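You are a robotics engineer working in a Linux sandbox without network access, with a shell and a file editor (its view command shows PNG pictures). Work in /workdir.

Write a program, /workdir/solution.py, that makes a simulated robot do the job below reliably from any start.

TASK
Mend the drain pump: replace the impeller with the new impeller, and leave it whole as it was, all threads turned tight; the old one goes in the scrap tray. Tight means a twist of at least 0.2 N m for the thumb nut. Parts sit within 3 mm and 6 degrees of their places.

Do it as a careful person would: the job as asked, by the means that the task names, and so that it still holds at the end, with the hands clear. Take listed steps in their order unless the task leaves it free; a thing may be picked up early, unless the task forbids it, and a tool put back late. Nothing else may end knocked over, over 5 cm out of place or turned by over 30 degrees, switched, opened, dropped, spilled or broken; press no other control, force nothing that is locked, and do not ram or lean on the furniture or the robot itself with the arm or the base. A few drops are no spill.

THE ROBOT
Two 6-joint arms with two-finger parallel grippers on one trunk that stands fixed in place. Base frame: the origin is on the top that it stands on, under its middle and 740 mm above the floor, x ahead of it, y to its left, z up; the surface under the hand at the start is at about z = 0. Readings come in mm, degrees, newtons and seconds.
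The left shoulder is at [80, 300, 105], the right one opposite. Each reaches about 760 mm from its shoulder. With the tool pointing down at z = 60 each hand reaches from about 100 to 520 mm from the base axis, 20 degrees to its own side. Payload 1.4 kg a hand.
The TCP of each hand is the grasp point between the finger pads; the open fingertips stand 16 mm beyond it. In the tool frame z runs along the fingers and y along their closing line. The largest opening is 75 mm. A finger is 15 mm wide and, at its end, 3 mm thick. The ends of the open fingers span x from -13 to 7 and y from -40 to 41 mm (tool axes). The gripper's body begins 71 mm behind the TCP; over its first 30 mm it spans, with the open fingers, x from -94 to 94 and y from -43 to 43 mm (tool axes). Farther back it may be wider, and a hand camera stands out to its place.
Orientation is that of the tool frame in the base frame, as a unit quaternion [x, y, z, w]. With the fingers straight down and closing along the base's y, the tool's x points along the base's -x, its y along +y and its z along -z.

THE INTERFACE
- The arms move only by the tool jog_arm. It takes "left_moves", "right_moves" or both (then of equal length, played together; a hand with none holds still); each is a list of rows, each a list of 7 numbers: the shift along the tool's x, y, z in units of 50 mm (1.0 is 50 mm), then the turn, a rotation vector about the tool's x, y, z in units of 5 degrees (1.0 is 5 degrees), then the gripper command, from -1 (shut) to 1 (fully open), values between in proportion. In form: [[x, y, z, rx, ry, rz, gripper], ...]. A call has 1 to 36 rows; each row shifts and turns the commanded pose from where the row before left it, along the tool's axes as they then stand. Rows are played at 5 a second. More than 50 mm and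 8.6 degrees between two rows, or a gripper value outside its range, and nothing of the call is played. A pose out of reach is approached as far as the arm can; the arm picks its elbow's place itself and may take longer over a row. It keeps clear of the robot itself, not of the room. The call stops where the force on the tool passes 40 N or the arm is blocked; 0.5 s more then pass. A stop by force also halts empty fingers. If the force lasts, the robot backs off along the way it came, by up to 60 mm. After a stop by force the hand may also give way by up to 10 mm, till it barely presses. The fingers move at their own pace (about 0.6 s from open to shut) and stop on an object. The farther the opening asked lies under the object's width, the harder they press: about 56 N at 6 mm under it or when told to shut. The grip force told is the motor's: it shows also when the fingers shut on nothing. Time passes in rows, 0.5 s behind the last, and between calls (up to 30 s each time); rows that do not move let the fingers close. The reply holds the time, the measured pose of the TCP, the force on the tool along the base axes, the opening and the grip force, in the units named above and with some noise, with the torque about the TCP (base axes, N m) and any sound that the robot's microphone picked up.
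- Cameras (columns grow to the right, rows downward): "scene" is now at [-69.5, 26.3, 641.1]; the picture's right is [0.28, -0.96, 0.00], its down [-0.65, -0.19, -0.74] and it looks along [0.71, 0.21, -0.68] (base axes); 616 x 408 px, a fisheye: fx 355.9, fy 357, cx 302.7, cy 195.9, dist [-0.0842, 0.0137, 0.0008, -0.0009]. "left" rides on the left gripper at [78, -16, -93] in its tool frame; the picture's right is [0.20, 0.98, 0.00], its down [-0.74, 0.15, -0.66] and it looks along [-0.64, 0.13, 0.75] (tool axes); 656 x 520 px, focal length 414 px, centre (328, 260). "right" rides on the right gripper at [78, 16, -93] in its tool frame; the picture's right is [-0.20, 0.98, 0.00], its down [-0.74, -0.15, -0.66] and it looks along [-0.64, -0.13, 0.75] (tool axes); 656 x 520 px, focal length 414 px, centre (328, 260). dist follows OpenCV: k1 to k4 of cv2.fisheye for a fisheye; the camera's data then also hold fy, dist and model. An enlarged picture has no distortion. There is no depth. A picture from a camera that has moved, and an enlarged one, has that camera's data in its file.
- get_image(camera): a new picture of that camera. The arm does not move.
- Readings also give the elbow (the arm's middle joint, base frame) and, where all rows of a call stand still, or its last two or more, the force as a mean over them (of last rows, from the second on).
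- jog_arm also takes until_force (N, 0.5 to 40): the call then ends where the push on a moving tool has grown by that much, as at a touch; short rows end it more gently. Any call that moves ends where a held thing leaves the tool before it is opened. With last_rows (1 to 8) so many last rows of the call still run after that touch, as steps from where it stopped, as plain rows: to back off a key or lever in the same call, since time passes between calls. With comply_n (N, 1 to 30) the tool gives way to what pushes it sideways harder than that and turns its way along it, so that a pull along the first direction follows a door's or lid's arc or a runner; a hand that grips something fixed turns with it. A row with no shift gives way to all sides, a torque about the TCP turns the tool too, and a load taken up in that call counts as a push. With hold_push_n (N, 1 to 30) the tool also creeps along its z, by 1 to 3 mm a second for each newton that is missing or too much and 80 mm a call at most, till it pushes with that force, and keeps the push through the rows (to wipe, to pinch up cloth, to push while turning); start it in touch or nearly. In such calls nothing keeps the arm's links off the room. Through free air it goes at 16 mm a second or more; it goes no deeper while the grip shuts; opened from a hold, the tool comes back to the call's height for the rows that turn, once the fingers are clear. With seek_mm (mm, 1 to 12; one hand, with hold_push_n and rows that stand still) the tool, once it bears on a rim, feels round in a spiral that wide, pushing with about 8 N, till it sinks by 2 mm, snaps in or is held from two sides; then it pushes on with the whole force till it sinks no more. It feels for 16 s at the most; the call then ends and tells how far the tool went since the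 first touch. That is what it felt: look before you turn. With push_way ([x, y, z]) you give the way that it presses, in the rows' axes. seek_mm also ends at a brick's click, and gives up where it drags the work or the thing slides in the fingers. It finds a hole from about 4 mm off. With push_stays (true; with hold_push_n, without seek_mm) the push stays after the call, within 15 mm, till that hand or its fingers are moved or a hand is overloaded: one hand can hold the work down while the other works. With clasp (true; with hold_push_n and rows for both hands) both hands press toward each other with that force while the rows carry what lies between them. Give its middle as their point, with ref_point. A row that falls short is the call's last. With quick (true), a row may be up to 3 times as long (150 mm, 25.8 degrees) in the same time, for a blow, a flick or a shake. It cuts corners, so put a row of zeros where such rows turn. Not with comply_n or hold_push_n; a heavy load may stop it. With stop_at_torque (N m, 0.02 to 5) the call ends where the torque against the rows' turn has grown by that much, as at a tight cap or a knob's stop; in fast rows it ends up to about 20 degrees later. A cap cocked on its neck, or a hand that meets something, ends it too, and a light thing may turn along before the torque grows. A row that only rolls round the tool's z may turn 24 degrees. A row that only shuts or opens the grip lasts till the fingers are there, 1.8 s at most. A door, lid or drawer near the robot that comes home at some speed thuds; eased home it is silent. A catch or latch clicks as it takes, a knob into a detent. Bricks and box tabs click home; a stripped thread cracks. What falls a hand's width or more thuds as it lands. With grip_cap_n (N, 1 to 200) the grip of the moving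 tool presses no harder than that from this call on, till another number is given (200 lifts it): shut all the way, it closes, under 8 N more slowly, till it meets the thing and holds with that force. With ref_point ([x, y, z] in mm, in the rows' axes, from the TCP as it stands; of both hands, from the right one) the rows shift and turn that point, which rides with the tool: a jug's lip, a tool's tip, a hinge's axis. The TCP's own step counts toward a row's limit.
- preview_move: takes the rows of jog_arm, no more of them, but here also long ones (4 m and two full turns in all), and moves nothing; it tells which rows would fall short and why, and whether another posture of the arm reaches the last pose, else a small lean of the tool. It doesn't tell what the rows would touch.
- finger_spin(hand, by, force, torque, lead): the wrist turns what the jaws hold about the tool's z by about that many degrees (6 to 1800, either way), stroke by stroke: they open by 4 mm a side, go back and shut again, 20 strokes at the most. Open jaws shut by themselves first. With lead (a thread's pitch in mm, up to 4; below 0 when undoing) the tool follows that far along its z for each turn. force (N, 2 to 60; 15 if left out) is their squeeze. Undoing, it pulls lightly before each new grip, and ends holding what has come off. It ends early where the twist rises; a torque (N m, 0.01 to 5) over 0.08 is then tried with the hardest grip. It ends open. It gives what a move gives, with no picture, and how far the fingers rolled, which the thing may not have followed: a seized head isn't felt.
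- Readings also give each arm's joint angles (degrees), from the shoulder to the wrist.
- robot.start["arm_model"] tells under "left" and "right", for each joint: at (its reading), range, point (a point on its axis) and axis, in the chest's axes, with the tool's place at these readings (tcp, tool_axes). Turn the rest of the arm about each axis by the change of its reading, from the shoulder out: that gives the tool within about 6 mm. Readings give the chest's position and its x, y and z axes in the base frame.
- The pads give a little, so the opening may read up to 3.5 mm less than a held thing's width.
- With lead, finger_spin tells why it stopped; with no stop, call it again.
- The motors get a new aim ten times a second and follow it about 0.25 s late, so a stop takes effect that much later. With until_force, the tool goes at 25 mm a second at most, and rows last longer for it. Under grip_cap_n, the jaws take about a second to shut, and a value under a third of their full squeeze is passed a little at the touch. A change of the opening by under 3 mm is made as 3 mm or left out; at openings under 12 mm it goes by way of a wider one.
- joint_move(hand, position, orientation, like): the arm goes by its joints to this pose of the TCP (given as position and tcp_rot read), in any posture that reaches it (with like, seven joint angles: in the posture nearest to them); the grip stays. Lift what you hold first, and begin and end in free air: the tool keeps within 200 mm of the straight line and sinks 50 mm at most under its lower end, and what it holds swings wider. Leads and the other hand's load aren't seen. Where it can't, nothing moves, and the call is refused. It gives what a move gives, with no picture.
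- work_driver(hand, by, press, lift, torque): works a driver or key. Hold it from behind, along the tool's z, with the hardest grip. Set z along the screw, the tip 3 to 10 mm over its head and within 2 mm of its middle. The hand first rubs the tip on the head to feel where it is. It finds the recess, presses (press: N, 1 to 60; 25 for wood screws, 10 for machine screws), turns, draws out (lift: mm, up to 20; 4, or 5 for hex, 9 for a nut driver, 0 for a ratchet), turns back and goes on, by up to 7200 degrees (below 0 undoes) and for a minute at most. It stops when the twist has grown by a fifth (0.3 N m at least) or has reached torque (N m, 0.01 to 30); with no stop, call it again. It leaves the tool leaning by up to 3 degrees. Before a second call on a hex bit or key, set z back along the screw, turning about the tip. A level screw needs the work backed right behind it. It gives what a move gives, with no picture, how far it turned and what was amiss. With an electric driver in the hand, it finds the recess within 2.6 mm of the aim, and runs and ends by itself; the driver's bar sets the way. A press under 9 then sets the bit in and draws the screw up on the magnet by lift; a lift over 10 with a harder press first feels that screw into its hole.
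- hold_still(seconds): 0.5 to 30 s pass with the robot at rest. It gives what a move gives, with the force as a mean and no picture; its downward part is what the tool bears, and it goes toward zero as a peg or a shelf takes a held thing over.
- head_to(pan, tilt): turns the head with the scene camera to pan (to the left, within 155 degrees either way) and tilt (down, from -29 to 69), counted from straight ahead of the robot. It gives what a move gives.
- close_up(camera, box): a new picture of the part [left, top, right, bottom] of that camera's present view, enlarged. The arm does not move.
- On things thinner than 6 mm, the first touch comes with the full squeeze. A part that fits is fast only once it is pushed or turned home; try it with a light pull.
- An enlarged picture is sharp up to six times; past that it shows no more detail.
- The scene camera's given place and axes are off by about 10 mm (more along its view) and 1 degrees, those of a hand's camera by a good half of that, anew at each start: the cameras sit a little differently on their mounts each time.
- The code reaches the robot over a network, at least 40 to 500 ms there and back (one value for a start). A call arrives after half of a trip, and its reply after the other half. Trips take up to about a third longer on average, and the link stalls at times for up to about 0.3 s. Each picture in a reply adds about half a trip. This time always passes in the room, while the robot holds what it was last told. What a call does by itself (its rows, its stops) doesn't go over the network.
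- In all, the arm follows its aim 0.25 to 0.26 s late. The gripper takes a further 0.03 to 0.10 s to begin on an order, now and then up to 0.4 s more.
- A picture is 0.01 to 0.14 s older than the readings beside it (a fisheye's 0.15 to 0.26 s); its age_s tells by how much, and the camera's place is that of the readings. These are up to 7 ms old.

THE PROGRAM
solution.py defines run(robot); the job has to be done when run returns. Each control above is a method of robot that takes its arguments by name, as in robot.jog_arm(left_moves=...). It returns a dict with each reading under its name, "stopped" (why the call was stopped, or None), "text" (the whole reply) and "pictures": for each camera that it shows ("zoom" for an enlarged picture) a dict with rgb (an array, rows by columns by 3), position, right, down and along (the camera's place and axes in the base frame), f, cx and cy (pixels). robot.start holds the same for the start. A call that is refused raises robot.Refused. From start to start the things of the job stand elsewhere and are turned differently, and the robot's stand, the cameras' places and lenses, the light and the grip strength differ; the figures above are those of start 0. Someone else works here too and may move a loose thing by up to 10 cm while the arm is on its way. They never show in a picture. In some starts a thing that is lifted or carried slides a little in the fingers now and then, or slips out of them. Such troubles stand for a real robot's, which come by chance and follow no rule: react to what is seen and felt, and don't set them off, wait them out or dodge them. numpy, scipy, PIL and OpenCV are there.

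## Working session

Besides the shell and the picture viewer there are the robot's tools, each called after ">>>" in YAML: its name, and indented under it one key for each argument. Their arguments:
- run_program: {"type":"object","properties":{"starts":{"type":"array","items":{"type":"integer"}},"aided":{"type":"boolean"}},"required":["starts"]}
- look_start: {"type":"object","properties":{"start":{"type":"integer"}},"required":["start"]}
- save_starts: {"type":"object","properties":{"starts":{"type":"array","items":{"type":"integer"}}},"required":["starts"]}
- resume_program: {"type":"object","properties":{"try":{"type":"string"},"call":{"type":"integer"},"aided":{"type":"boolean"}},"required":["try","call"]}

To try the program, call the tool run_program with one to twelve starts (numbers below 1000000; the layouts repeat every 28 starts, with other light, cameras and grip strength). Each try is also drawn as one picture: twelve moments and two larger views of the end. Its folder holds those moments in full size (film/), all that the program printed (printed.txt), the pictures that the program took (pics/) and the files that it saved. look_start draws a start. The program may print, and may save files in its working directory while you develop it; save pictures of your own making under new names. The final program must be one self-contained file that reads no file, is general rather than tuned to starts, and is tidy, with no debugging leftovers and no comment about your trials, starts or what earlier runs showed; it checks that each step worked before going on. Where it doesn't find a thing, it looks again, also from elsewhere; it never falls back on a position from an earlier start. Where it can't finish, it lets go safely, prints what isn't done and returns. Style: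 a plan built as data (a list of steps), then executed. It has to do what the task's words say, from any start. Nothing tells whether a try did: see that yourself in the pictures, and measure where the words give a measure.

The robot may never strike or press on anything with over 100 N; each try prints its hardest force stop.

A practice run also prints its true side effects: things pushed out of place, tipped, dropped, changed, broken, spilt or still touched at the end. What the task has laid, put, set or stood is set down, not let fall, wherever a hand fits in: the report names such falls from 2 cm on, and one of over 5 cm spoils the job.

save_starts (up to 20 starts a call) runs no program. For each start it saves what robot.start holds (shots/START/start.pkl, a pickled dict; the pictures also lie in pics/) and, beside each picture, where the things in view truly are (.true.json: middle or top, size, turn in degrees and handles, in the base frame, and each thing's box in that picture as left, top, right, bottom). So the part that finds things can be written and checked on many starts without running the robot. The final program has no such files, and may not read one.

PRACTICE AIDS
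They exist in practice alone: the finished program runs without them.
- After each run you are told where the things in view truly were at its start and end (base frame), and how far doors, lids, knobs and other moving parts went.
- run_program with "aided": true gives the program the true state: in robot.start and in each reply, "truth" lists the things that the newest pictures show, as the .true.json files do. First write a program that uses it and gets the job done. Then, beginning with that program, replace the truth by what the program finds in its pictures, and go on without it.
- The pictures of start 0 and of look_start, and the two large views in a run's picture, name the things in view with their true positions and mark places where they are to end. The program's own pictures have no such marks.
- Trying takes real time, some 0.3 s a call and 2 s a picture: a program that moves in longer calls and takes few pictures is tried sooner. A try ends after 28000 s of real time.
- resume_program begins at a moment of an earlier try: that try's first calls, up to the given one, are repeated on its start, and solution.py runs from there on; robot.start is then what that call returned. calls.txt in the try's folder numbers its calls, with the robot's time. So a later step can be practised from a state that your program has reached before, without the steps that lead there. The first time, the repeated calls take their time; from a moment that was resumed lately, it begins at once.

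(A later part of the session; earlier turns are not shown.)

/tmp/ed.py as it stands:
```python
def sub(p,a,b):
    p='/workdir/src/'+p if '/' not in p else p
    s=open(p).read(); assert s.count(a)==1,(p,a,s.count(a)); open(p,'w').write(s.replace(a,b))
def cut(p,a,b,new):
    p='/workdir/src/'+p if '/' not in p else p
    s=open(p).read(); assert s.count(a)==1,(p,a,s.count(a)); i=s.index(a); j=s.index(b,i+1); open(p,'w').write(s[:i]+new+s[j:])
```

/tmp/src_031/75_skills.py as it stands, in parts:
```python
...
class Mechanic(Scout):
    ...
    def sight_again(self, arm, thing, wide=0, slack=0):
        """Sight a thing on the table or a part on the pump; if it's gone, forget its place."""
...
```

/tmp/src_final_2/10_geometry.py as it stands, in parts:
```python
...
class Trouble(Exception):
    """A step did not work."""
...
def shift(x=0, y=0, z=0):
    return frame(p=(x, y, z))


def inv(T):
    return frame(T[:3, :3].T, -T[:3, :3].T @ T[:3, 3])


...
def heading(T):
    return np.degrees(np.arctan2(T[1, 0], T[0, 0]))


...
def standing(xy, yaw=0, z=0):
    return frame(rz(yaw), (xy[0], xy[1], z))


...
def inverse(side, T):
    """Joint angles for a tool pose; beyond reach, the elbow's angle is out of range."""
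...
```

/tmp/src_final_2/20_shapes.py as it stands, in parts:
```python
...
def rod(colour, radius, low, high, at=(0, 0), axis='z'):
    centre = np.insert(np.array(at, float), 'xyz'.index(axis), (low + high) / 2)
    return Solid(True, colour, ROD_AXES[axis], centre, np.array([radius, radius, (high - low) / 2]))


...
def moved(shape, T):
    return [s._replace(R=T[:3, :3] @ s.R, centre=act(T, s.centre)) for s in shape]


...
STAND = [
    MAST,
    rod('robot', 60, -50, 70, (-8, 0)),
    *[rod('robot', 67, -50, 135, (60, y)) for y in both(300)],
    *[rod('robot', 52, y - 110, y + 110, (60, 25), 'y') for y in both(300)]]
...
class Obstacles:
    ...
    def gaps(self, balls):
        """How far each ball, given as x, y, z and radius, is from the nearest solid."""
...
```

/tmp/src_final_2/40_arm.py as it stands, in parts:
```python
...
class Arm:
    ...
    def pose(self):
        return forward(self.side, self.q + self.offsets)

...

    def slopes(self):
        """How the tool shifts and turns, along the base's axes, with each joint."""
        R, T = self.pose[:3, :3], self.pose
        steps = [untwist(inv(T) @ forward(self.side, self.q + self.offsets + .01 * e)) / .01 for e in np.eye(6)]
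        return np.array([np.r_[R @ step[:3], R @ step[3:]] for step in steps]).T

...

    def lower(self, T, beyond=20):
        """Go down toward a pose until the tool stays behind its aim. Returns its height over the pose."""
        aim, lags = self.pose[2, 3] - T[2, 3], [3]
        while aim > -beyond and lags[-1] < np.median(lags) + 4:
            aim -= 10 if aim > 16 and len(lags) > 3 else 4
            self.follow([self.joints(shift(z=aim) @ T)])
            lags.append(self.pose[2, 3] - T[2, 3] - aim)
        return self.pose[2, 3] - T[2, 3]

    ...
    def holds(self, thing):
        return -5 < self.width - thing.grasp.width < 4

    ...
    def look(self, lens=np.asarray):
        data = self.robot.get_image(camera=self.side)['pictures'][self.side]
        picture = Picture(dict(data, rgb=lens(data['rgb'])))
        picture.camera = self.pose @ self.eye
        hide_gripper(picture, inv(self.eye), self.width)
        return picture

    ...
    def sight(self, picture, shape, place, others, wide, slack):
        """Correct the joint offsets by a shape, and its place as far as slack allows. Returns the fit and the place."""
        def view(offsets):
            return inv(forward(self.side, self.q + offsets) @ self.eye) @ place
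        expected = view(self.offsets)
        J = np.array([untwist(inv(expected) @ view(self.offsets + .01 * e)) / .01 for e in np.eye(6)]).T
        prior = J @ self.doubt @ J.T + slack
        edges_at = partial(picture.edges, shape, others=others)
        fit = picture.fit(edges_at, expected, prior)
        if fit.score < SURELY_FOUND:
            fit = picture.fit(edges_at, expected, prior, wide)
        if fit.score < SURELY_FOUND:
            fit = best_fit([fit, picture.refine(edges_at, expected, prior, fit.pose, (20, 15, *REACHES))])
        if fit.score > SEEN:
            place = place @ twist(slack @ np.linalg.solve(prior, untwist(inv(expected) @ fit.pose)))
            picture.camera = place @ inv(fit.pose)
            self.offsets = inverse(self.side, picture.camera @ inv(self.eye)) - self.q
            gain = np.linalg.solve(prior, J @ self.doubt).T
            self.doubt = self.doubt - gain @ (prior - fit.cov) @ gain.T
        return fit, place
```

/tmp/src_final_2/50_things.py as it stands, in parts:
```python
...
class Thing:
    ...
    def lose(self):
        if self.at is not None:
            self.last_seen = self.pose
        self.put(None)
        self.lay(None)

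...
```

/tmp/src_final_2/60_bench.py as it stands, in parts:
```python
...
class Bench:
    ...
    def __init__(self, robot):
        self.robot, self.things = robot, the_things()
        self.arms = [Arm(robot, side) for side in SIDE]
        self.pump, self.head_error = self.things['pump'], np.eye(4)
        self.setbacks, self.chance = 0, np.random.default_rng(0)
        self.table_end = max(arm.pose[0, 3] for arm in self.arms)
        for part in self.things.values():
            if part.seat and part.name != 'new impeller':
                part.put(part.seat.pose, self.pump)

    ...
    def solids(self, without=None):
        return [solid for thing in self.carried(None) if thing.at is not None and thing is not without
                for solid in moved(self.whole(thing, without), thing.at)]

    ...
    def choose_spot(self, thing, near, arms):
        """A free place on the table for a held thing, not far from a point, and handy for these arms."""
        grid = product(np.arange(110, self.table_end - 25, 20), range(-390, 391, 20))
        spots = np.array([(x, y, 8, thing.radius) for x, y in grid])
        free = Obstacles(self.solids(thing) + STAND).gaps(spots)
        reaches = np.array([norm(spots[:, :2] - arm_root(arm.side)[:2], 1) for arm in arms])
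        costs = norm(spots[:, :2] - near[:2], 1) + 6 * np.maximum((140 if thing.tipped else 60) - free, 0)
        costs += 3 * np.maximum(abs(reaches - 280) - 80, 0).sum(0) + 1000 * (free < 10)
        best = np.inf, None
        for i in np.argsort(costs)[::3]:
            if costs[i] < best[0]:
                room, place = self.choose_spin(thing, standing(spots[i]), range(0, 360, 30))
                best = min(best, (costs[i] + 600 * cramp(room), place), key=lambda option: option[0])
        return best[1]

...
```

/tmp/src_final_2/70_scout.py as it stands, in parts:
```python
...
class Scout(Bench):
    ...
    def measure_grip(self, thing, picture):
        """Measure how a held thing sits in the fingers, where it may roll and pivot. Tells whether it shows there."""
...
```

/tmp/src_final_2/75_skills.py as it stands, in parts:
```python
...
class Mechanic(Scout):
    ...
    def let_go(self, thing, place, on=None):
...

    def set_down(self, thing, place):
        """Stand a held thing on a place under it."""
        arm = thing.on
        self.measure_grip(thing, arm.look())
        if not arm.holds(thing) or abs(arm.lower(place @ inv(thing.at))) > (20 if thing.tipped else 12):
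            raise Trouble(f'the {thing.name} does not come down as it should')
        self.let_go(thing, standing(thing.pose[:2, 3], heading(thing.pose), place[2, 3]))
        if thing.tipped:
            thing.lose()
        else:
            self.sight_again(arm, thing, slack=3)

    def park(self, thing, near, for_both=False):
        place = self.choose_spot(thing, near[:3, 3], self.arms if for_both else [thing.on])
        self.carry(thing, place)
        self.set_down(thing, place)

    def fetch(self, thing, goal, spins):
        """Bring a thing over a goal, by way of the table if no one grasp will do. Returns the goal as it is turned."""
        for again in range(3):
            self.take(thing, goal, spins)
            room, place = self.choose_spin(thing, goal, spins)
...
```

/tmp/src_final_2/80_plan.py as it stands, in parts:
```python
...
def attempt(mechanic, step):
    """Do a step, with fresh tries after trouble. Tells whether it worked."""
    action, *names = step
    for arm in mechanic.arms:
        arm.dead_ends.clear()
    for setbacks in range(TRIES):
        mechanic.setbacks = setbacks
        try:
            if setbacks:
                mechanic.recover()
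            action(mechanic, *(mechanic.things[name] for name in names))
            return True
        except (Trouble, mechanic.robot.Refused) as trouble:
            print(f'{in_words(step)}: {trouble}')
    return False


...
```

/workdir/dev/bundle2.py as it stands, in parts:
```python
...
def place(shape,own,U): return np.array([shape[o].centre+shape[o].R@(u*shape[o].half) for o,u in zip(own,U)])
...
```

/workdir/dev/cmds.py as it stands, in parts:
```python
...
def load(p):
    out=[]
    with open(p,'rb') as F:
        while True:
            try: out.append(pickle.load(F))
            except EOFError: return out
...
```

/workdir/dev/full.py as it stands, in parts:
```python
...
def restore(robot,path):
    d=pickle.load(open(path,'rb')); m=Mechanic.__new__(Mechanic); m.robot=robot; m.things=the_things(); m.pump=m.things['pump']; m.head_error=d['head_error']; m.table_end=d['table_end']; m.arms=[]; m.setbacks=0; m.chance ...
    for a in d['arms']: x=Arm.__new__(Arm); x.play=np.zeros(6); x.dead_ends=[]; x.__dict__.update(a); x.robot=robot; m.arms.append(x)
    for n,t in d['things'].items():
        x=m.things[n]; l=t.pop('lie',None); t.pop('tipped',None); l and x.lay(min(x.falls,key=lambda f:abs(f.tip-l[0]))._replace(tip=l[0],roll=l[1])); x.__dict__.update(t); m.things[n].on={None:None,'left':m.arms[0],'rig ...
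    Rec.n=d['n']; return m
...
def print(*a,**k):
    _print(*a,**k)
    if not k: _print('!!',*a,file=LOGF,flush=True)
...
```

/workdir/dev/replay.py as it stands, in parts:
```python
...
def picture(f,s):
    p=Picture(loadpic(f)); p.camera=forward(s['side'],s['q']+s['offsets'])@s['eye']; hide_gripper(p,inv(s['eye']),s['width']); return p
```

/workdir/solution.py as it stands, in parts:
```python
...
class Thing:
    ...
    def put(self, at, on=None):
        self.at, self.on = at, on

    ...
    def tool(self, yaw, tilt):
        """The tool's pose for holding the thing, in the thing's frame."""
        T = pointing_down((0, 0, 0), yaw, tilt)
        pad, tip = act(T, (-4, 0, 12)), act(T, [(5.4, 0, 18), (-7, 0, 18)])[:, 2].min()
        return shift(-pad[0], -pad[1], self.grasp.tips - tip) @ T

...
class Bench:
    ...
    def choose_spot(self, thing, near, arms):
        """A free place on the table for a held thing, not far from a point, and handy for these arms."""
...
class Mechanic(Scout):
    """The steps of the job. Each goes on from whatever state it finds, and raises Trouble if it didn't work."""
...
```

```bash
cd /workdir; PYTHONPATH=dev python - <<'E'
from ed import *
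cut('75_skills.py','    def set_down(self, thing, place):','    def park(self', '''    def set_down(self, thing, place):
        """Stand a held thing on a place under it, by touch.

        A touch at a wrong height means that something lies there or, if it comes elsewhere too, that the arm misjudges.
        """
        arm, doubt = thing.on, (20 if thing.tipped else 12) + 8 * len(self.bad_spots)
        self.measure_grip(thing, arm.look())
        if not arm.holds(thing):
            raise Trouble(f'the {thing.name} has left the fingers')
        height = arm.lower(place @ inv(thing.at), doubt + 8)
        if abs(height) > doubt:
            self.bad_spots += moved([rod('unknown', thing.radius, 0, 20)], place)
            raise Trouble(f'the {thing.name} does not come down as it should')
        self.let_go(thing, standing(thing.pose[:2, 3], heading(thing.pose), place[2, 3]))
        if thing.tipped:
            thing.lose()
        else:
            arm.correct(shift(z=np.clip(height, -6, 6) - height) @ arm.pose)
            self.sight_again(arm, thing, slack=3)

''')
sub('40_arm.py','''    def slopes(self):''','''    def correct(self, T):
        """Take note that the tool truly has this pose."""
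        self.offsets = inverse(self.side, T) - self.q

    def slopes(self):''')
sub('40_arm.py','''            self.offsets = inverse(self.side, picture.camera @ inv(self.eye)) - self.q
''','''            self.correct(picture.camera @ inv(self.eye))
''')
sub('40_arm.py','def lower(self, T, beyond=20):','def lower(self, T, beyond):')
sub('60_bench.py','self.setbacks, self.chance = 0, np.random.default_rng(0)','self.setbacks, self.chance, self.bad_spots = 0, np.random.default_rng(0), []')
sub('60_bench.py','Obstacles(self.solids(thing) + STAND).gaps(spots)','Obstacles(self.solids(thing) + STAND + self.bad_spots).gaps(spots)')
sub('80_plan.py','except (Trouble, mechanic.robot.Refused) as trouble:','except (Trouble, mechanic.robot.Refused, np.linalg.LinAlgError) as trouble:')
E
sed -i 's/m.setbacks=0; m.chance/m.bad_spots=[]; m.setbacks=0; m.chance/' dev/full.py
grep -n "lower(" src/*; sed -n 60,149p src/20_shapes.py; awk 'length>120' src/*
```

```text
src/40_arm.py:113:    def lower(self, T, beyond):
src/75_skills.py:137:        height = arm.lower(place @ inv(thing.at), doubt + 8)
src/75_skills.py:205:            arm.lower(place @ shift(z=stays) @ inv(part.at), beyond=8)
    rod('black', 17, 33, 52.5),
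    rod('black', 32.9, 52.5, 59.1),
    block('black', both(55.2), both(10.1), (53.6, 58.7)),
    rod('orange', 29.1, 59.1, 64.1),
    hole(23.2, 64.1),
    rod('steel', 2.9, 64.1, 77.3),
    *[rod('steel', 4, 4.5, 6.2, (x, y)) for x in both(65.5) for y in both(40.2)],
    *[rod('steel', 2.6, 58.7, 137.1, (x, 0)) for x in both(STUD)]]
VOLUTE = [
    rod('grey', 27.9, 0, 30),
    block('grey', both(40), both(1.5), (0, 30)),
    rod('grey', 9.3, 0, 65.7, (18.5, 13.6), 'x'),
    *[rod('grey', 8, 0, 30, (x, 0)) for x in both(STUD)],
    *[hole(3.4, z, (x, 0)) for x in both(STUD) for z in (-.05, 30)],
    hole(9.2, 30),
    hole(24, -.05)]
CHAMBER = [
    rod('blue', 27.6, 0, 26.1),
    block('blue', both(40), both(1.5), (0, 28.7)),
    rod('blue', 9.4, -67.5, 0, (-18.2, 14.2), 'x'),
    rod('black', 20.4, 26.1, 29.9),
    block('black', both(2.8), both(17.8), (29.9, 33.4)),
    *[rod('blue', 8, 0, 29.9, (x, 0)) for x in both(STUD)],
    *[hole(3.4, z, (x, 0)) for x in both(STUD) for z in (-.05, 29.9)]]
NUT = [rod('brass', 12.7, 5.4, 15), rod('brass', 7.1, 0, 5.4), hole(3, 15), hole(3, -.05)]
TRAY_FLOOR = 4
TRAY = [
    block('red', both(53), both(48), (0, TRAY_FLOOR)),
    *[rod('red', 6, 0, 21.5, (x, y)) for x in both(49) for y in both(44)],
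    *[block('red', (52.5, 55), both(44), (0, 21.5), rz(angle)) for angle in (0, 180)],
    *[block('red', both(49), (47.5, 50), (0, 21.5), rz(angle)) for angle in (0, 180)]]
LEAFLET = [block('white', both(210), (0, 2), (0, 306), rx(-30)), block('white', both(210), (4, 193), (0, 2))]

# What the robot keeps its hands out of: the mast, its foot and the feet of the arms.
MAST = strut((33, 0, 0), (-188, 0, 600), 28)
STAND = [
    MAST,
    rod('robot', 60, -50, 70, (-8, 0)),
    *[rod('robot', 67, -50, 135, (60, y)) for y in both(300)],
    *[rod('robot', 52, y - 110, y + 110, (60, 25), 'y') for y in both(300)]]

# The outer front edge and the inner back edge of a finger; y counts from its pad.
FINGER_EDGES = (
    np.array([[5.4, 3.53, 14], [5.38, 4.59, 8], [5.4, 6.01, 0], [5.32, 7.45, -8], [5.62, 10.31, -16],
              [5.56, 14.6, -26], [5.6, 18.75, -36], [5.54, 22.99, -46]]),
    np.array([[-9.17, .06, 14], [-21.84, .37, 0], [-34.64, 1.33, -14], [-47.53, 2.17, -28]]))


# ------------------------------------------------------------ keeping clear

class Obstacles:
    def __init__(self, solids):
        self.round, _, self.R, self.centre, self.half = (np.array(column) for column in zip(*solids))

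    def gaps(self, balls):
        """How far each ball, given as x, y, z and radius, is from the nearest solid."""
        p = abs((balls[:, :3] - self.centre[:, None]) @ self.R)
        p[self.round, :, 0] = p[self.round, :, 1] = norm(p[self.round, :, :2], 2)
        d = p - self.half[:, None]
        d[self.round, :, 1] = -np.inf
        return (norm(np.maximum(d, 0), 2) + np.minimum(d.max(2), 0)).min(0) - balls[:, 3]


@lru_cache(None)
def hand_balls(side, opening):
    """Balls that fill a hand and its camera, in the tool's frame."""
    balls = [(x, y, -92, 22) for x in (-74, -44, -14) for y in both(22)]
    balls += [(-44, 0, -130, 45), (20, 0, -92, 22), (52, -10 * SIDE[side], -95, 22), (87, -18 * SIDE[side], -104, 24)]
    balls += [(x, y, -63, 6) for x in range(-100, 1, 20) for y in both(opening / 2 + 19)]
    for z, thickness in (16, 3), (8, 5), (0, 6), (-10, 8), (-22, 12), (-36, 18), (-52, 24):
        back, r = -7 - .9 * (17 - z), thickness / 2
        balls += product(np.linspace(back + r, 5.4 - r, int(2 - back / 14)), both(opening / 2 + r), [z], [r])
    return np.array(balls, float)


def arm_balls(side, q, hand):
    """The balls of a hand, followed by those of its arm, and the places of the arm's joints."""
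    T, joints = arm_chain(side, q)
    along, radii = [.65, 1, 1.25, 1.5, 1.75, 2, 3, 3.5, 4], [40, 55, 42, 40, 40, 48, 42, 40, 40]
    links = [np.interp(along, range(5), column) for column in joints.T]
    return np.r_[np.c_[act(T, hand[:, :3]), hand[:, 3]], np.c_[(*links, radii)]], joints


def arm_solids(side, q):
    T, joints = arm_chain(side, q)
    links = [strut(a + .15 * (a - b), b + .15 * (b - a), 48) for a, b in zip(joints[:-1], joints[1:])]
    return [*links, *moved([block('robot', (-105, 110), both(55), (-150, -60)),
                            block('robot', (-70, 6), both(60), (-60, 18))], T)]
```

```bash
cd /workdir; cat src/*.py > solution.py; cp solution.py /tmp/final_3.py; python -m pyflakes solution.py 2>&1 | head; python -c "
import ast;ast.parse(open('solution.py').read())
import solution as s, pickle, glob, numpy as np
p=sorted(glob.glob('shots/*/start.pkl'))[0]
class R: start=pickle.load(open(p,'rb'))
m=s.Mechanic(R()); a=m.arms[0]; T=s.shift(z=-10)@a.pose; a.correct(T); print(abs(a.pose-T).max(), m.bad_spots)
m.pump.put(s.standing((250,0),90)); n=m.things['first thumb nut']; n.put(s.inv(n.tool(0,10)),a)
pl=m.choose_spot(n,np.array([250,0,0]),[a]); print(pl[:3,3]); m.bad_spots+=s.moved([s.rod('unknown',n.radius,0,20)],pl); print(m.choose_spot(n,np.array([250,0,0]),[a])[:3,3])
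"; rm -rf __pycache__
```

```text
python3.13: No module named pyflakes
5.684341886080802e-14 []
[130. -10.   0.]
[250. 150.   0.]
```

>>> run_program:
  starts: [212,308,309,311,313,314,316,318,320,322,323]

```text
start 212: the program ran to its end; ended at 1399 s after 779 calls; force stops 0; side effects: none; picture: runs/050_start212/film.png
truly, at the start (base frame, mm): pump volute middle [200.0, -156.0, 80.0], turned -90.0 degrees; lint chamber middle [200.0, -143.0, 112.0], turned -90.0 degrees; new impeller middle [250.0, -290.0, 12.0], turned -11.0 degrees; thumb nut middle [200.0, -104.0, 132.0], turned -90.0 degrees; thumb nut middle [200.0, -196.0, 132.0], turned -90.0 degrees; scrap tray middle [185.0, -436.0, 11.0], turned -75.0 degrees; pump leaflet middle [436.0, -43.0, 133.0], turned -98.0 degrees
truly, at the end (base frame, mm): seal ring middle [200.0, -149.0, 62.0], turned -90.0 degrees; pump volute middle [200.0, -155.0, 80.0], turned -90.0 degrees; lint chamber middle [199.0, -142.0, 112.0], turned -90.0 degrees; new impeller middle [200.0, -150.0, 76.0], turned 0.0 degrees; thumb nut middle [200.0, -104.0, 132.0], turned -93.0 degrees; thumb nut middle [200.0, -196.0, 132.0], turned -73.0 degrees; impeller middle [180.0, -432.0, 16.0], turned 147.0 degrees; scrap top [185.0, -436.0, 4.0], turned -75.0 degrees; scrap tray middle [185.0, -436.0, 11.0], turned -75.0 degrees; pump leaflet middle [436.0, -43.0, 133.0], turned -98.0 degrees
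set aside second thumb nut: the second thumb nut does not come down as it should
set aside volute: the volute does not come down as it should
The pump has its new impeller and is closed tight; the old one is in the scrap tray.

start 308: the program ran to its end; ended at 1323 s after 700 calls; force stops 0; side effects: none; picture: runs/050_start308/film.png
truly, at the start (base frame, mm): pump volute middle [250.0, 44.0, 80.0], turned -90.0 degrees; lint chamber middle [250.0, 57.0, 112.0], turned -90.0 degrees; new impeller middle [130.0, -131.0, 12.0], turned -48.0 degrees; thumb nut middle [250.0, 96.0, 132.0], turned -90.0 degrees; thumb nut middle [250.0, 4.0, 132.0], turned -90.0 degrees; scrap top [269.0, -249.0, 4.0], turned -51.0 degrees; scrap tray middle [269.0, -249.0, 11.0], turned -51.0 degrees; pump leaflet middle [521.0, 12.0, 133.0], turned -94.0 degrees
truly, at the end (base frame, mm): seal ring middle [251.0, 49.0, 62.0], turned -90.0 degrees; pump volute middle [250.0, 44.0, 80.0], turned -91.0 degrees; lint chamber middle [250.0, 57.0, 112.0], turned -91.0 degrees; new impeller middle [250.0, 50.0, 76.0], turned 0.0 degrees; thumb nut middle [250.0, 96.0, 132.0], turned -135.0 degrees; thumb nut middle [250.0, 4.0, 132.0], turned -13.0 degrees; impeller middle [266.0, -250.0, 16.0], turned -91.0 degrees; scrap top [269.0, -249.0, 4.0], turned -51.0 degrees; scrap tray middle [269.0, -249.0, 11.0], turned -51.0 degrees
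The pump has its new impeller and is closed tight; the old one is in the scrap tray.

start 309: the program ran to its end; ended at 1370 s after 806 calls; force stops 0; side effects: none; picture: runs/050_start309/film.png
truly, at the start (base frame, mm): seal ring middle [250.0, 50.0, 62.0], turned -90.0 degrees; pump volute middle [250.0, 44.0, 80.0], turned -90.0 degrees; lint chamber middle [250.0, 57.0, 112.0], turned -90.0 degrees; new impeller middle [84.0, 70.0, 12.0], turned -54.0 degrees; thumb nut middle [250.0, 96.0, 132.0], turned -90.0 degrees; thumb nut middle [250.0, 4.0, 132.0], turned -90.0 degrees; scrap top [252.0, -119.0, 4.0], turned -104.0 degrees; scrap tray middle [252.0, -119.0, 11.0], turned -104.0 degrees; pump leaflet middle [527.0, 80.0, 133.0], turned -80.0 degrees
truly, at the end (base frame, mm): seal ring middle [249.0, 50.0, 62.0], turned -90.0 degrees; pump volute middle [250.0, 44.0, 80.0], turned -90.0 degrees; lint chamber middle [250.0, 58.0, 112.0], turned -90.0 degrees; new impeller middle [250.0, 50.0, 76.0], turned -119.0 degrees; thumb nut middle [250.0, 96.0, 132.0], turned -56.0 degrees; thumb nut middle [250.0, 4.0, 132.0], turned -92.0 degrees; impeller middle [250.0, -121.0, 16.0], turned -134.0 degrees; scrap top [252.0, -119.0, 4.0], turned -104.0 degrees; scrap tray middle [252.0, -119.0, 11.0], turned -104.0 degrees; pump leaflet middle [527.0, 80.0, 133.0], turned -80.0 degrees
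The pump has its new impeller and is closed tight; the old one is in the scrap tray.

start 311: the program ran to its end; ended at 1616 s after 791 calls; force stops 0; side effects: none; picture: runs/050_start311/film.png
truly, at the start (base frame, mm): seal ring middle [250.0, 50.0, 62.0], turned -90.0 degrees; pump volute middle [250.0, 44.0, 80.0], turned -90.0 degrees; lint chamber middle [250.0, 57.0, 112.0], turned -90.0 degrees; new impeller middle [46.0, -100.0, 12.0], turned 122.0 degrees; thumb nut middle [250.0, 96.0, 132.0], turned -90.0 degrees; thumb nut middle [250.0, 4.0, 132.0], turned -90.0 degrees; scrap top [152.0, -140.0, 4.0], turned 171.0 degrees; pump leaflet middle [503.0, 146.0, 133.0], turned -94.0 degrees; scrap tray middle [152.0, -140.0, 11.0], turned 171.0 degrees
truly, at the end (base frame, mm): seal ring middle [250.0, 50.0, 62.0], turned -90.0 degrees; pump volute middle [250.0, 44.0, 80.0], turned -91.0 degrees; lint chamber middle [250.0, 58.0, 112.0], turned -91.0 degrees; new impeller middle [250.0, 50.0, 76.0], turned 59.0 degrees; thumb nut middle [250.0, 96.0, 132.0], turned -78.0 degrees; thumb nut middle [250.0, 4.0, 132.0], turned -36.0 degrees; impeller middle [155.0, -142.0, 16.0], turned -27.0 degrees; scrap top [152.0, -140.0, 4.0], turned 171.0 degrees; scrap tray middle [152.0, -140.0, 11.0], turned 171.0 degrees; pump leaflet middle [503.0, 146.0, 133.0], turned -94.0 degrees
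The pump has its new impeller and is closed tight; the old one is in the scrap tray.

start 313: the program ran to its end; ended at 1171 s after 676 calls; force stops 0; side effects: none; picture: runs/050_start313/film.png
truly, at the start (base frame, mm): pump volute middle [250.0, 144.0, 80.0], turned -90.0 degrees; lint chamber middle [250.0, 157.0, 112.0], turned -90.0 degrees; new impeller middle [148.0, -9.0, 12.0], turned -61.0 degrees; thumb nut middle [250.0, 196.0, 132.0], turned -90.0 degrees; thumb nut middle [250.0, 104.0, 132.0], turned -90.0 degrees; scrap top [230.0, -130.0, 4.0], turned -112.0 degrees; pump leaflet middle [512.0, 26.0, 133.0], turned -82.0 degrees; scrap tray middle [230.0, -130.0, 11.0], turned -112.0 degrees
truly, at the end (base frame, mm): seal ring middle [250.0, 150.0, 62.0], turned -90.0 degrees; pump volute middle [250.0, 144.0, 80.0], turned -90.0 degrees; lint chamber middle [250.0, 158.0, 112.0], turned -90.0 degrees; new impeller middle [250.0, 150.0, 76.0], turned -60.0 degrees; thumb nut middle [250.0, 196.0, 132.0], turned -74.0 degrees; thumb nut middle [250.0, 104.0, 132.0], turned -38.0 degrees; impeller middle [229.0, -131.0, 16.0], turned -102.0 degrees; scrap top [230.0, -130.0, 4.0], turned -112.0 degrees; scrap tray middle [230.0, -130.0, 11.0], turned -112.0 degrees
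scrap old impeller, scrap tray: the old impeller has to be taken another way
The pump has its new impeller and is closed tight; the old one is in the scrap tray.

start 314: the program ran to its end; ended at 1132 s after 674 calls; force stops 0; side effects: none; picture: runs/050_start314/film.png
truly, at the start (base frame, mm): seal ring middle [250.0, 150.0, 62.0], turned -90.0 degrees; pump volute middle [250.0, 144.0, 80.0], turned -90.0 degrees; lint chamber middle [250.0, 157.0, 112.0], turned -90.0 degrees; new impeller middle [270.0, 284.0, 12.0], turned 110.0 degrees; thumb nut middle [250.0, 196.0, 132.0], turned -90.0 degrees; thumb nut middle [250.0, 104.0, 132.0], turned -90.0 degrees; scrap top [183.0, -157.0, 4.0], turned 29.0 degrees; scrap tray middle [183.0, -157.0, 11.0], turned 29.0 degrees; pump leaflet middle [516.0, 80.0, 133.0], turned -77.0 degrees
truly, at the end (base frame, mm): seal ring middle [250.0, 150.0, 62.0], turned -90.0 degrees; pump volute middle [250.0, 144.0, 80.0], turned -90.0 degrees; lint chamber middle [249.0, 157.0, 112.0], turned -90.0 degrees; new impeller middle [250.0, 150.0, 76.0], turned -1.0 degrees; thumb nut middle [250.0, 196.0, 132.0], turned -114.0 degrees; thumb nut middle [250.0, 104.0, 132.0], turned -19.0 degrees; impeller middle [182.0, -156.0, 16.0], turned -121.0 degrees; scrap top [183.0, -157.0, 4.0], turned 29.0 degrees; scrap tray middle [183.0, -157.0, 11.0], turned 29.0 degrees; pump leaflet middle [516.0, 80.0, 133.0], turned -77.0 degrees
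scrap old impeller, scrap tray: the old impeller has to be taken another way
The pump has its new impeller and is closed tight; the old one is in the scrap tray.

start 316: the program ran to its end; ended at 1251 s after 751 calls; force stops 0; side effects: none; picture: runs/050_start316/film.png
truly, at the start (base frame, mm): seal ring middle [250.0, 50.0, 62.0], turned -90.0 degrees; pump volute middle [250.0, 44.0, 80.0], turned -90.0 degrees; lint chamber middle [250.0, 57.0, 112.0], turned -90.0 degrees; new impeller middle [82.0, -53.0, 12.0], turned 31.0 degrees; thumb nut middle [250.0, 96.0, 132.0], turned -90.0 degrees; thumb nut middle [250.0, 4.0, 132.0], turned -90.0 degrees; scrap top [251.0, -133.0, 4.0], turned -96.0 degrees; pump leaflet middle [512.0, 72.0, 133.0], turned -103.0 degrees; scrap tray middle [251.0, -133.0, 11.0], turned -96.0 degrees
truly, at the end (base frame, mm): seal ring middle [250.0, 50.0, 62.0], turned -90.0 degrees; pump volute middle [250.0, 44.0, 80.0], turned -90.0 degrees; lint chamber middle [250.0, 58.0, 112.0], turned -90.0 degrees; new impeller middle [250.0, 50.0, 76.0], turned -60.0 degrees; thumb nut middle [250.0, 96.0, 132.0], turned -87.0 degrees; thumb nut middle [250.0, 4.0, 132.0], turned -62.0 degrees; impeller middle [250.0, -133.0, 16.0], turned -125.0 degrees; scrap top [251.0, -133.0, 4.0], turned -96.0 degrees; scrap tray middle [251.0, -133.0, 11.0], turned -96.0 degrees; pump leaflet middle [512.0, 72.0, 133.0], turned -103.0 degrees
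The pump has its new impeller and is closed tight; the old one is in the scrap tray.

start 318: the program ran to its end; ended at 1585 s after 685 calls; force stops 0; side effects: none; picture: runs/050_start318/film.png
truly, at the start (base frame, mm): seal ring middle [250.0, 150.0, 62.0], turned -90.0 degrees; pump volute middle [250.0, 144.0, 80.0], turned -90.0 degrees; lint chamber middle [250.0, 157.0, 112.0], turned -90.0 degrees; new impeller middle [264.0, -5.0, 12.0], turned 172.0 degrees; thumb nut middle [250.0, 196.0, 132.0], turned -90.0 degrees; thumb nut middle [250.0, 104.0, 132.0], turned -90.0 degrees; scrap top [128.0, 61.0, 4.0], turned 108.0 degrees; pump leaflet middle [461.0, 205.0, 133.0], turned -100.0 degrees; scrap tray middle [128.0, 61.0, 11.0], turned 108.0 degrees
truly, at the end (base frame, mm): pump volute middle [250.0, 144.0, 80.0], turned -90.0 degrees; lint chamber middle [250.0, 157.0, 112.0], turned -91.0 degrees; new impeller middle [250.0, 150.0, 76.0], turned 119.0 degrees; thumb nut middle [250.0, 196.0, 132.0], turned -142.0 degrees; thumb nut middle [250.0, 104.0, 133.0], turned 64.0 degrees; impeller middle [129.0, 62.0, 16.0], turned -92.0 degrees; scrap top [128.0, 61.0, 4.0], turned 108.0 degrees; pump leaflet middle [461.0, 205.0, 133.0], turned -100.0 degrees; scrap tray middle [128.0, 61.0, 11.0], turned 108.0 degrees
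scrap old impeller, scrap tray: the old impeller has to be taken another way
The pump has its new impeller and is closed tight; the old one is in the scrap tray.

start 320: the program ran to its end; ended at 1538 s after 769 calls; force stops 0; side effects: none; picture: runs/050_start320/film.png
truly, at the start (base frame, mm): pump volute middle [250.0, 44.0, 80.0], turned -90.0 degrees; lint chamber middle [250.0, 57.0, 112.0], turned -90.0 degrees; new impeller middle [119.0, 102.0, 12.0], turned 35.0 degrees; thumb nut middle [250.0, 96.0, 132.0], turned -90.0 degrees; thumb nut middle [250.0, 4.0, 132.0], turned -90.0 degrees; scrap top [178.0, -109.0, 4.0], turned -76.0 degrees; pump leaflet middle [519.0, 79.0, 133.0], turned -79.0 degrees; scrap tray middle [178.0, -109.0, 11.0], turned -76.0 degrees
truly, at the end (base frame, mm): seal ring middle [250.0, 50.0, 62.0], turned -90.0 degrees; pump volute middle [250.0, 44.0, 80.0], turned -90.0 degrees; lint chamber middle [250.0, 57.0, 112.0], turned -90.0 degrees; new impeller middle [250.0, 50.0, 76.0], turned 60.0 degrees; thumb nut middle [250.0, 96.0, 132.0], turned -112.0 degrees; thumb nut middle [250.0, 4.0, 132.0], turned -17.0 degrees; impeller middle [178.0, -109.0, 16.0], turned -125.0 degrees; scrap top [178.0, -109.0, 4.0], turned -76.0 degrees; scrap tray middle [178.0, -109.0, 11.0], turned -76.0 degrees; pump leaflet middle [519.0, 79.0, 133.0], turned -79.0 degrees
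The pump has its new impeller and is closed tight; the old one is in the scrap tray.

start 322: the program ran to its end; ended at 1340 s after 737 calls; force stops 0; side effects: none; picture: runs/050_start322/film.png
truly, at the start (base frame, mm): seal ring middle [250.0, 50.0, 62.0], turned -90.0 degrees; pump volute middle [250.0, 44.0, 80.0], turned -90.0 degrees; lint chamber middle [250.0, 57.0, 112.0], turned -90.0 degrees; new impeller middle [282.0, -125.0, 12.0], turned -129.0 degrees; thumb nut middle [250.0, 96.0, 132.0], turned -90.0 degrees; thumb nut middle [250.0, 4.0, 132.0], turned -90.0 degrees; scrap top [171.0, -111.0, 4.0], turned -88.0 degrees; pump leaflet middle [512.0, 105.0, 133.0], turned -75.0 degrees; scrap tray middle [171.0, -111.0, 11.0], turned -88.0 degrees
truly, at the end (base frame, mm): seal ring middle [250.0, 50.0, 62.0], turned -90.0 degrees; pump volute middle [250.0, 43.0, 80.0], turned -90.0 degrees; lint chamber middle [249.0, 57.0, 112.0], turned -90.0 degrees; new impeller middle [250.0, 50.0, 76.0], turned -60.0 degrees; thumb nut middle [250.0, 96.0, 132.0], turned -131.0 degrees; thumb nut middle [250.0, 4.0, 133.0], turned -6.0 degrees; impeller middle [171.0, -113.0, 16.0], turned -117.0 degrees; scrap top [171.0, -111.0, 4.0], turned -88.0 degrees; scrap tray middle [171.0, -111.0, 11.0], turned -88.0 degrees; pump leaflet middle [512.0, 105.0, 133.0], turned -75.0 degrees
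The pump has its new impeller and is closed tight; the old one is in the scrap tray.

start 323: the program ran to its end; ended at 1497 s after 739 calls; force stops 0; side effects: none; picture: runs/050_start323/film.png
truly, at the start (base frame, mm): pump volute middle [250.0, -6.0, 80.0], turned -90.0 degrees; lint chamber middle [250.0, 7.0, 112.0], turned -90.0 degrees; new impeller middle [158.0, -270.0, 12.0], turned 89.0 degrees; thumb nut middle [250.0, 46.0, 132.0], turned -90.0 degrees; thumb nut middle [250.0, -46.0, 132.0], turned -90.0 degrees; scrap top [294.0, -227.0, 4.0], turned -113.0 degrees; scrap tray middle [294.0, -227.0, 11.0], turned -113.0 degrees; pump leaflet middle [509.0, -52.0, 133.0], turned -92.0 degrees
truly, at the end (base frame, mm): seal ring middle [250.0, 0.0, 62.0], turned -90.0 degrees; pump volute middle [250.0, -5.0, 80.0], turned -90.0 degrees; lint chamber middle [250.0, 8.0, 112.0], turned -90.0 degrees; new impeller middle [250.0, 0.0, 76.0], turned -59.0 degrees; thumb nut middle [250.0, 46.0, 132.0], turned -72.0 degrees; thumb nut middle [250.0, -46.0, 132.0], turned 37.0 degrees; impeller middle [293.0, -228.0, 16.0], turned -153.0 degrees; scrap top [294.0, -227.0, 4.0], turned -113.0 degrees; scrap tray middle [294.0, -227.0, 11.0], turned -113.0 degrees; pump leaflet middle [509.0, -52.0, 133.0], turned -92.0 degrees
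The pump has its new impeller and is closed tight; the old one is in the scrap tray.
```

```bash
cd /workdir; cmp solution.py /tmp/final_3.py && echo same; ls runs | tail -80 | tr '\n' ' '; ls runs/*/log.txt | wc -l
```

```text
same
037_start98 038_start100 038_start101 038_start116 038_start56 038_start57 038_start59 038_start61 038_start62 038_start64 038_start67 038_start69 038_start93 039_start112 039_start114 039_start115 039_start117 039_start119 039_start120 039_start121 039_start122 039_start124 039_start126 039_start127 039_start67 040_start18 040_start19 040_start20 040_start21 040_start22 040_start23 040_start24 040_start25 040_start26 040_start27 041_start21 042_start21 043_start21 044_start0 044_start12 044_start15 044_start20 044_start22 044_start23 044_start24 044_start25 044_start26 044_start5 045_start20 046_start20 047_start20 048_start0 048_start15 048_start20 048_start21 048_start22 048_start24 048_start25 048_start5 049_start200 049_start203 049_start205 049_start209 049_start212 049_start217 049_start218 049_start221 049_start226 049_start235 050_start212 050_start308 050_start309 050_start311 050_start313 050_start314 050_start316 050_start318 050_start320 050_start322 050_start323 152
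```

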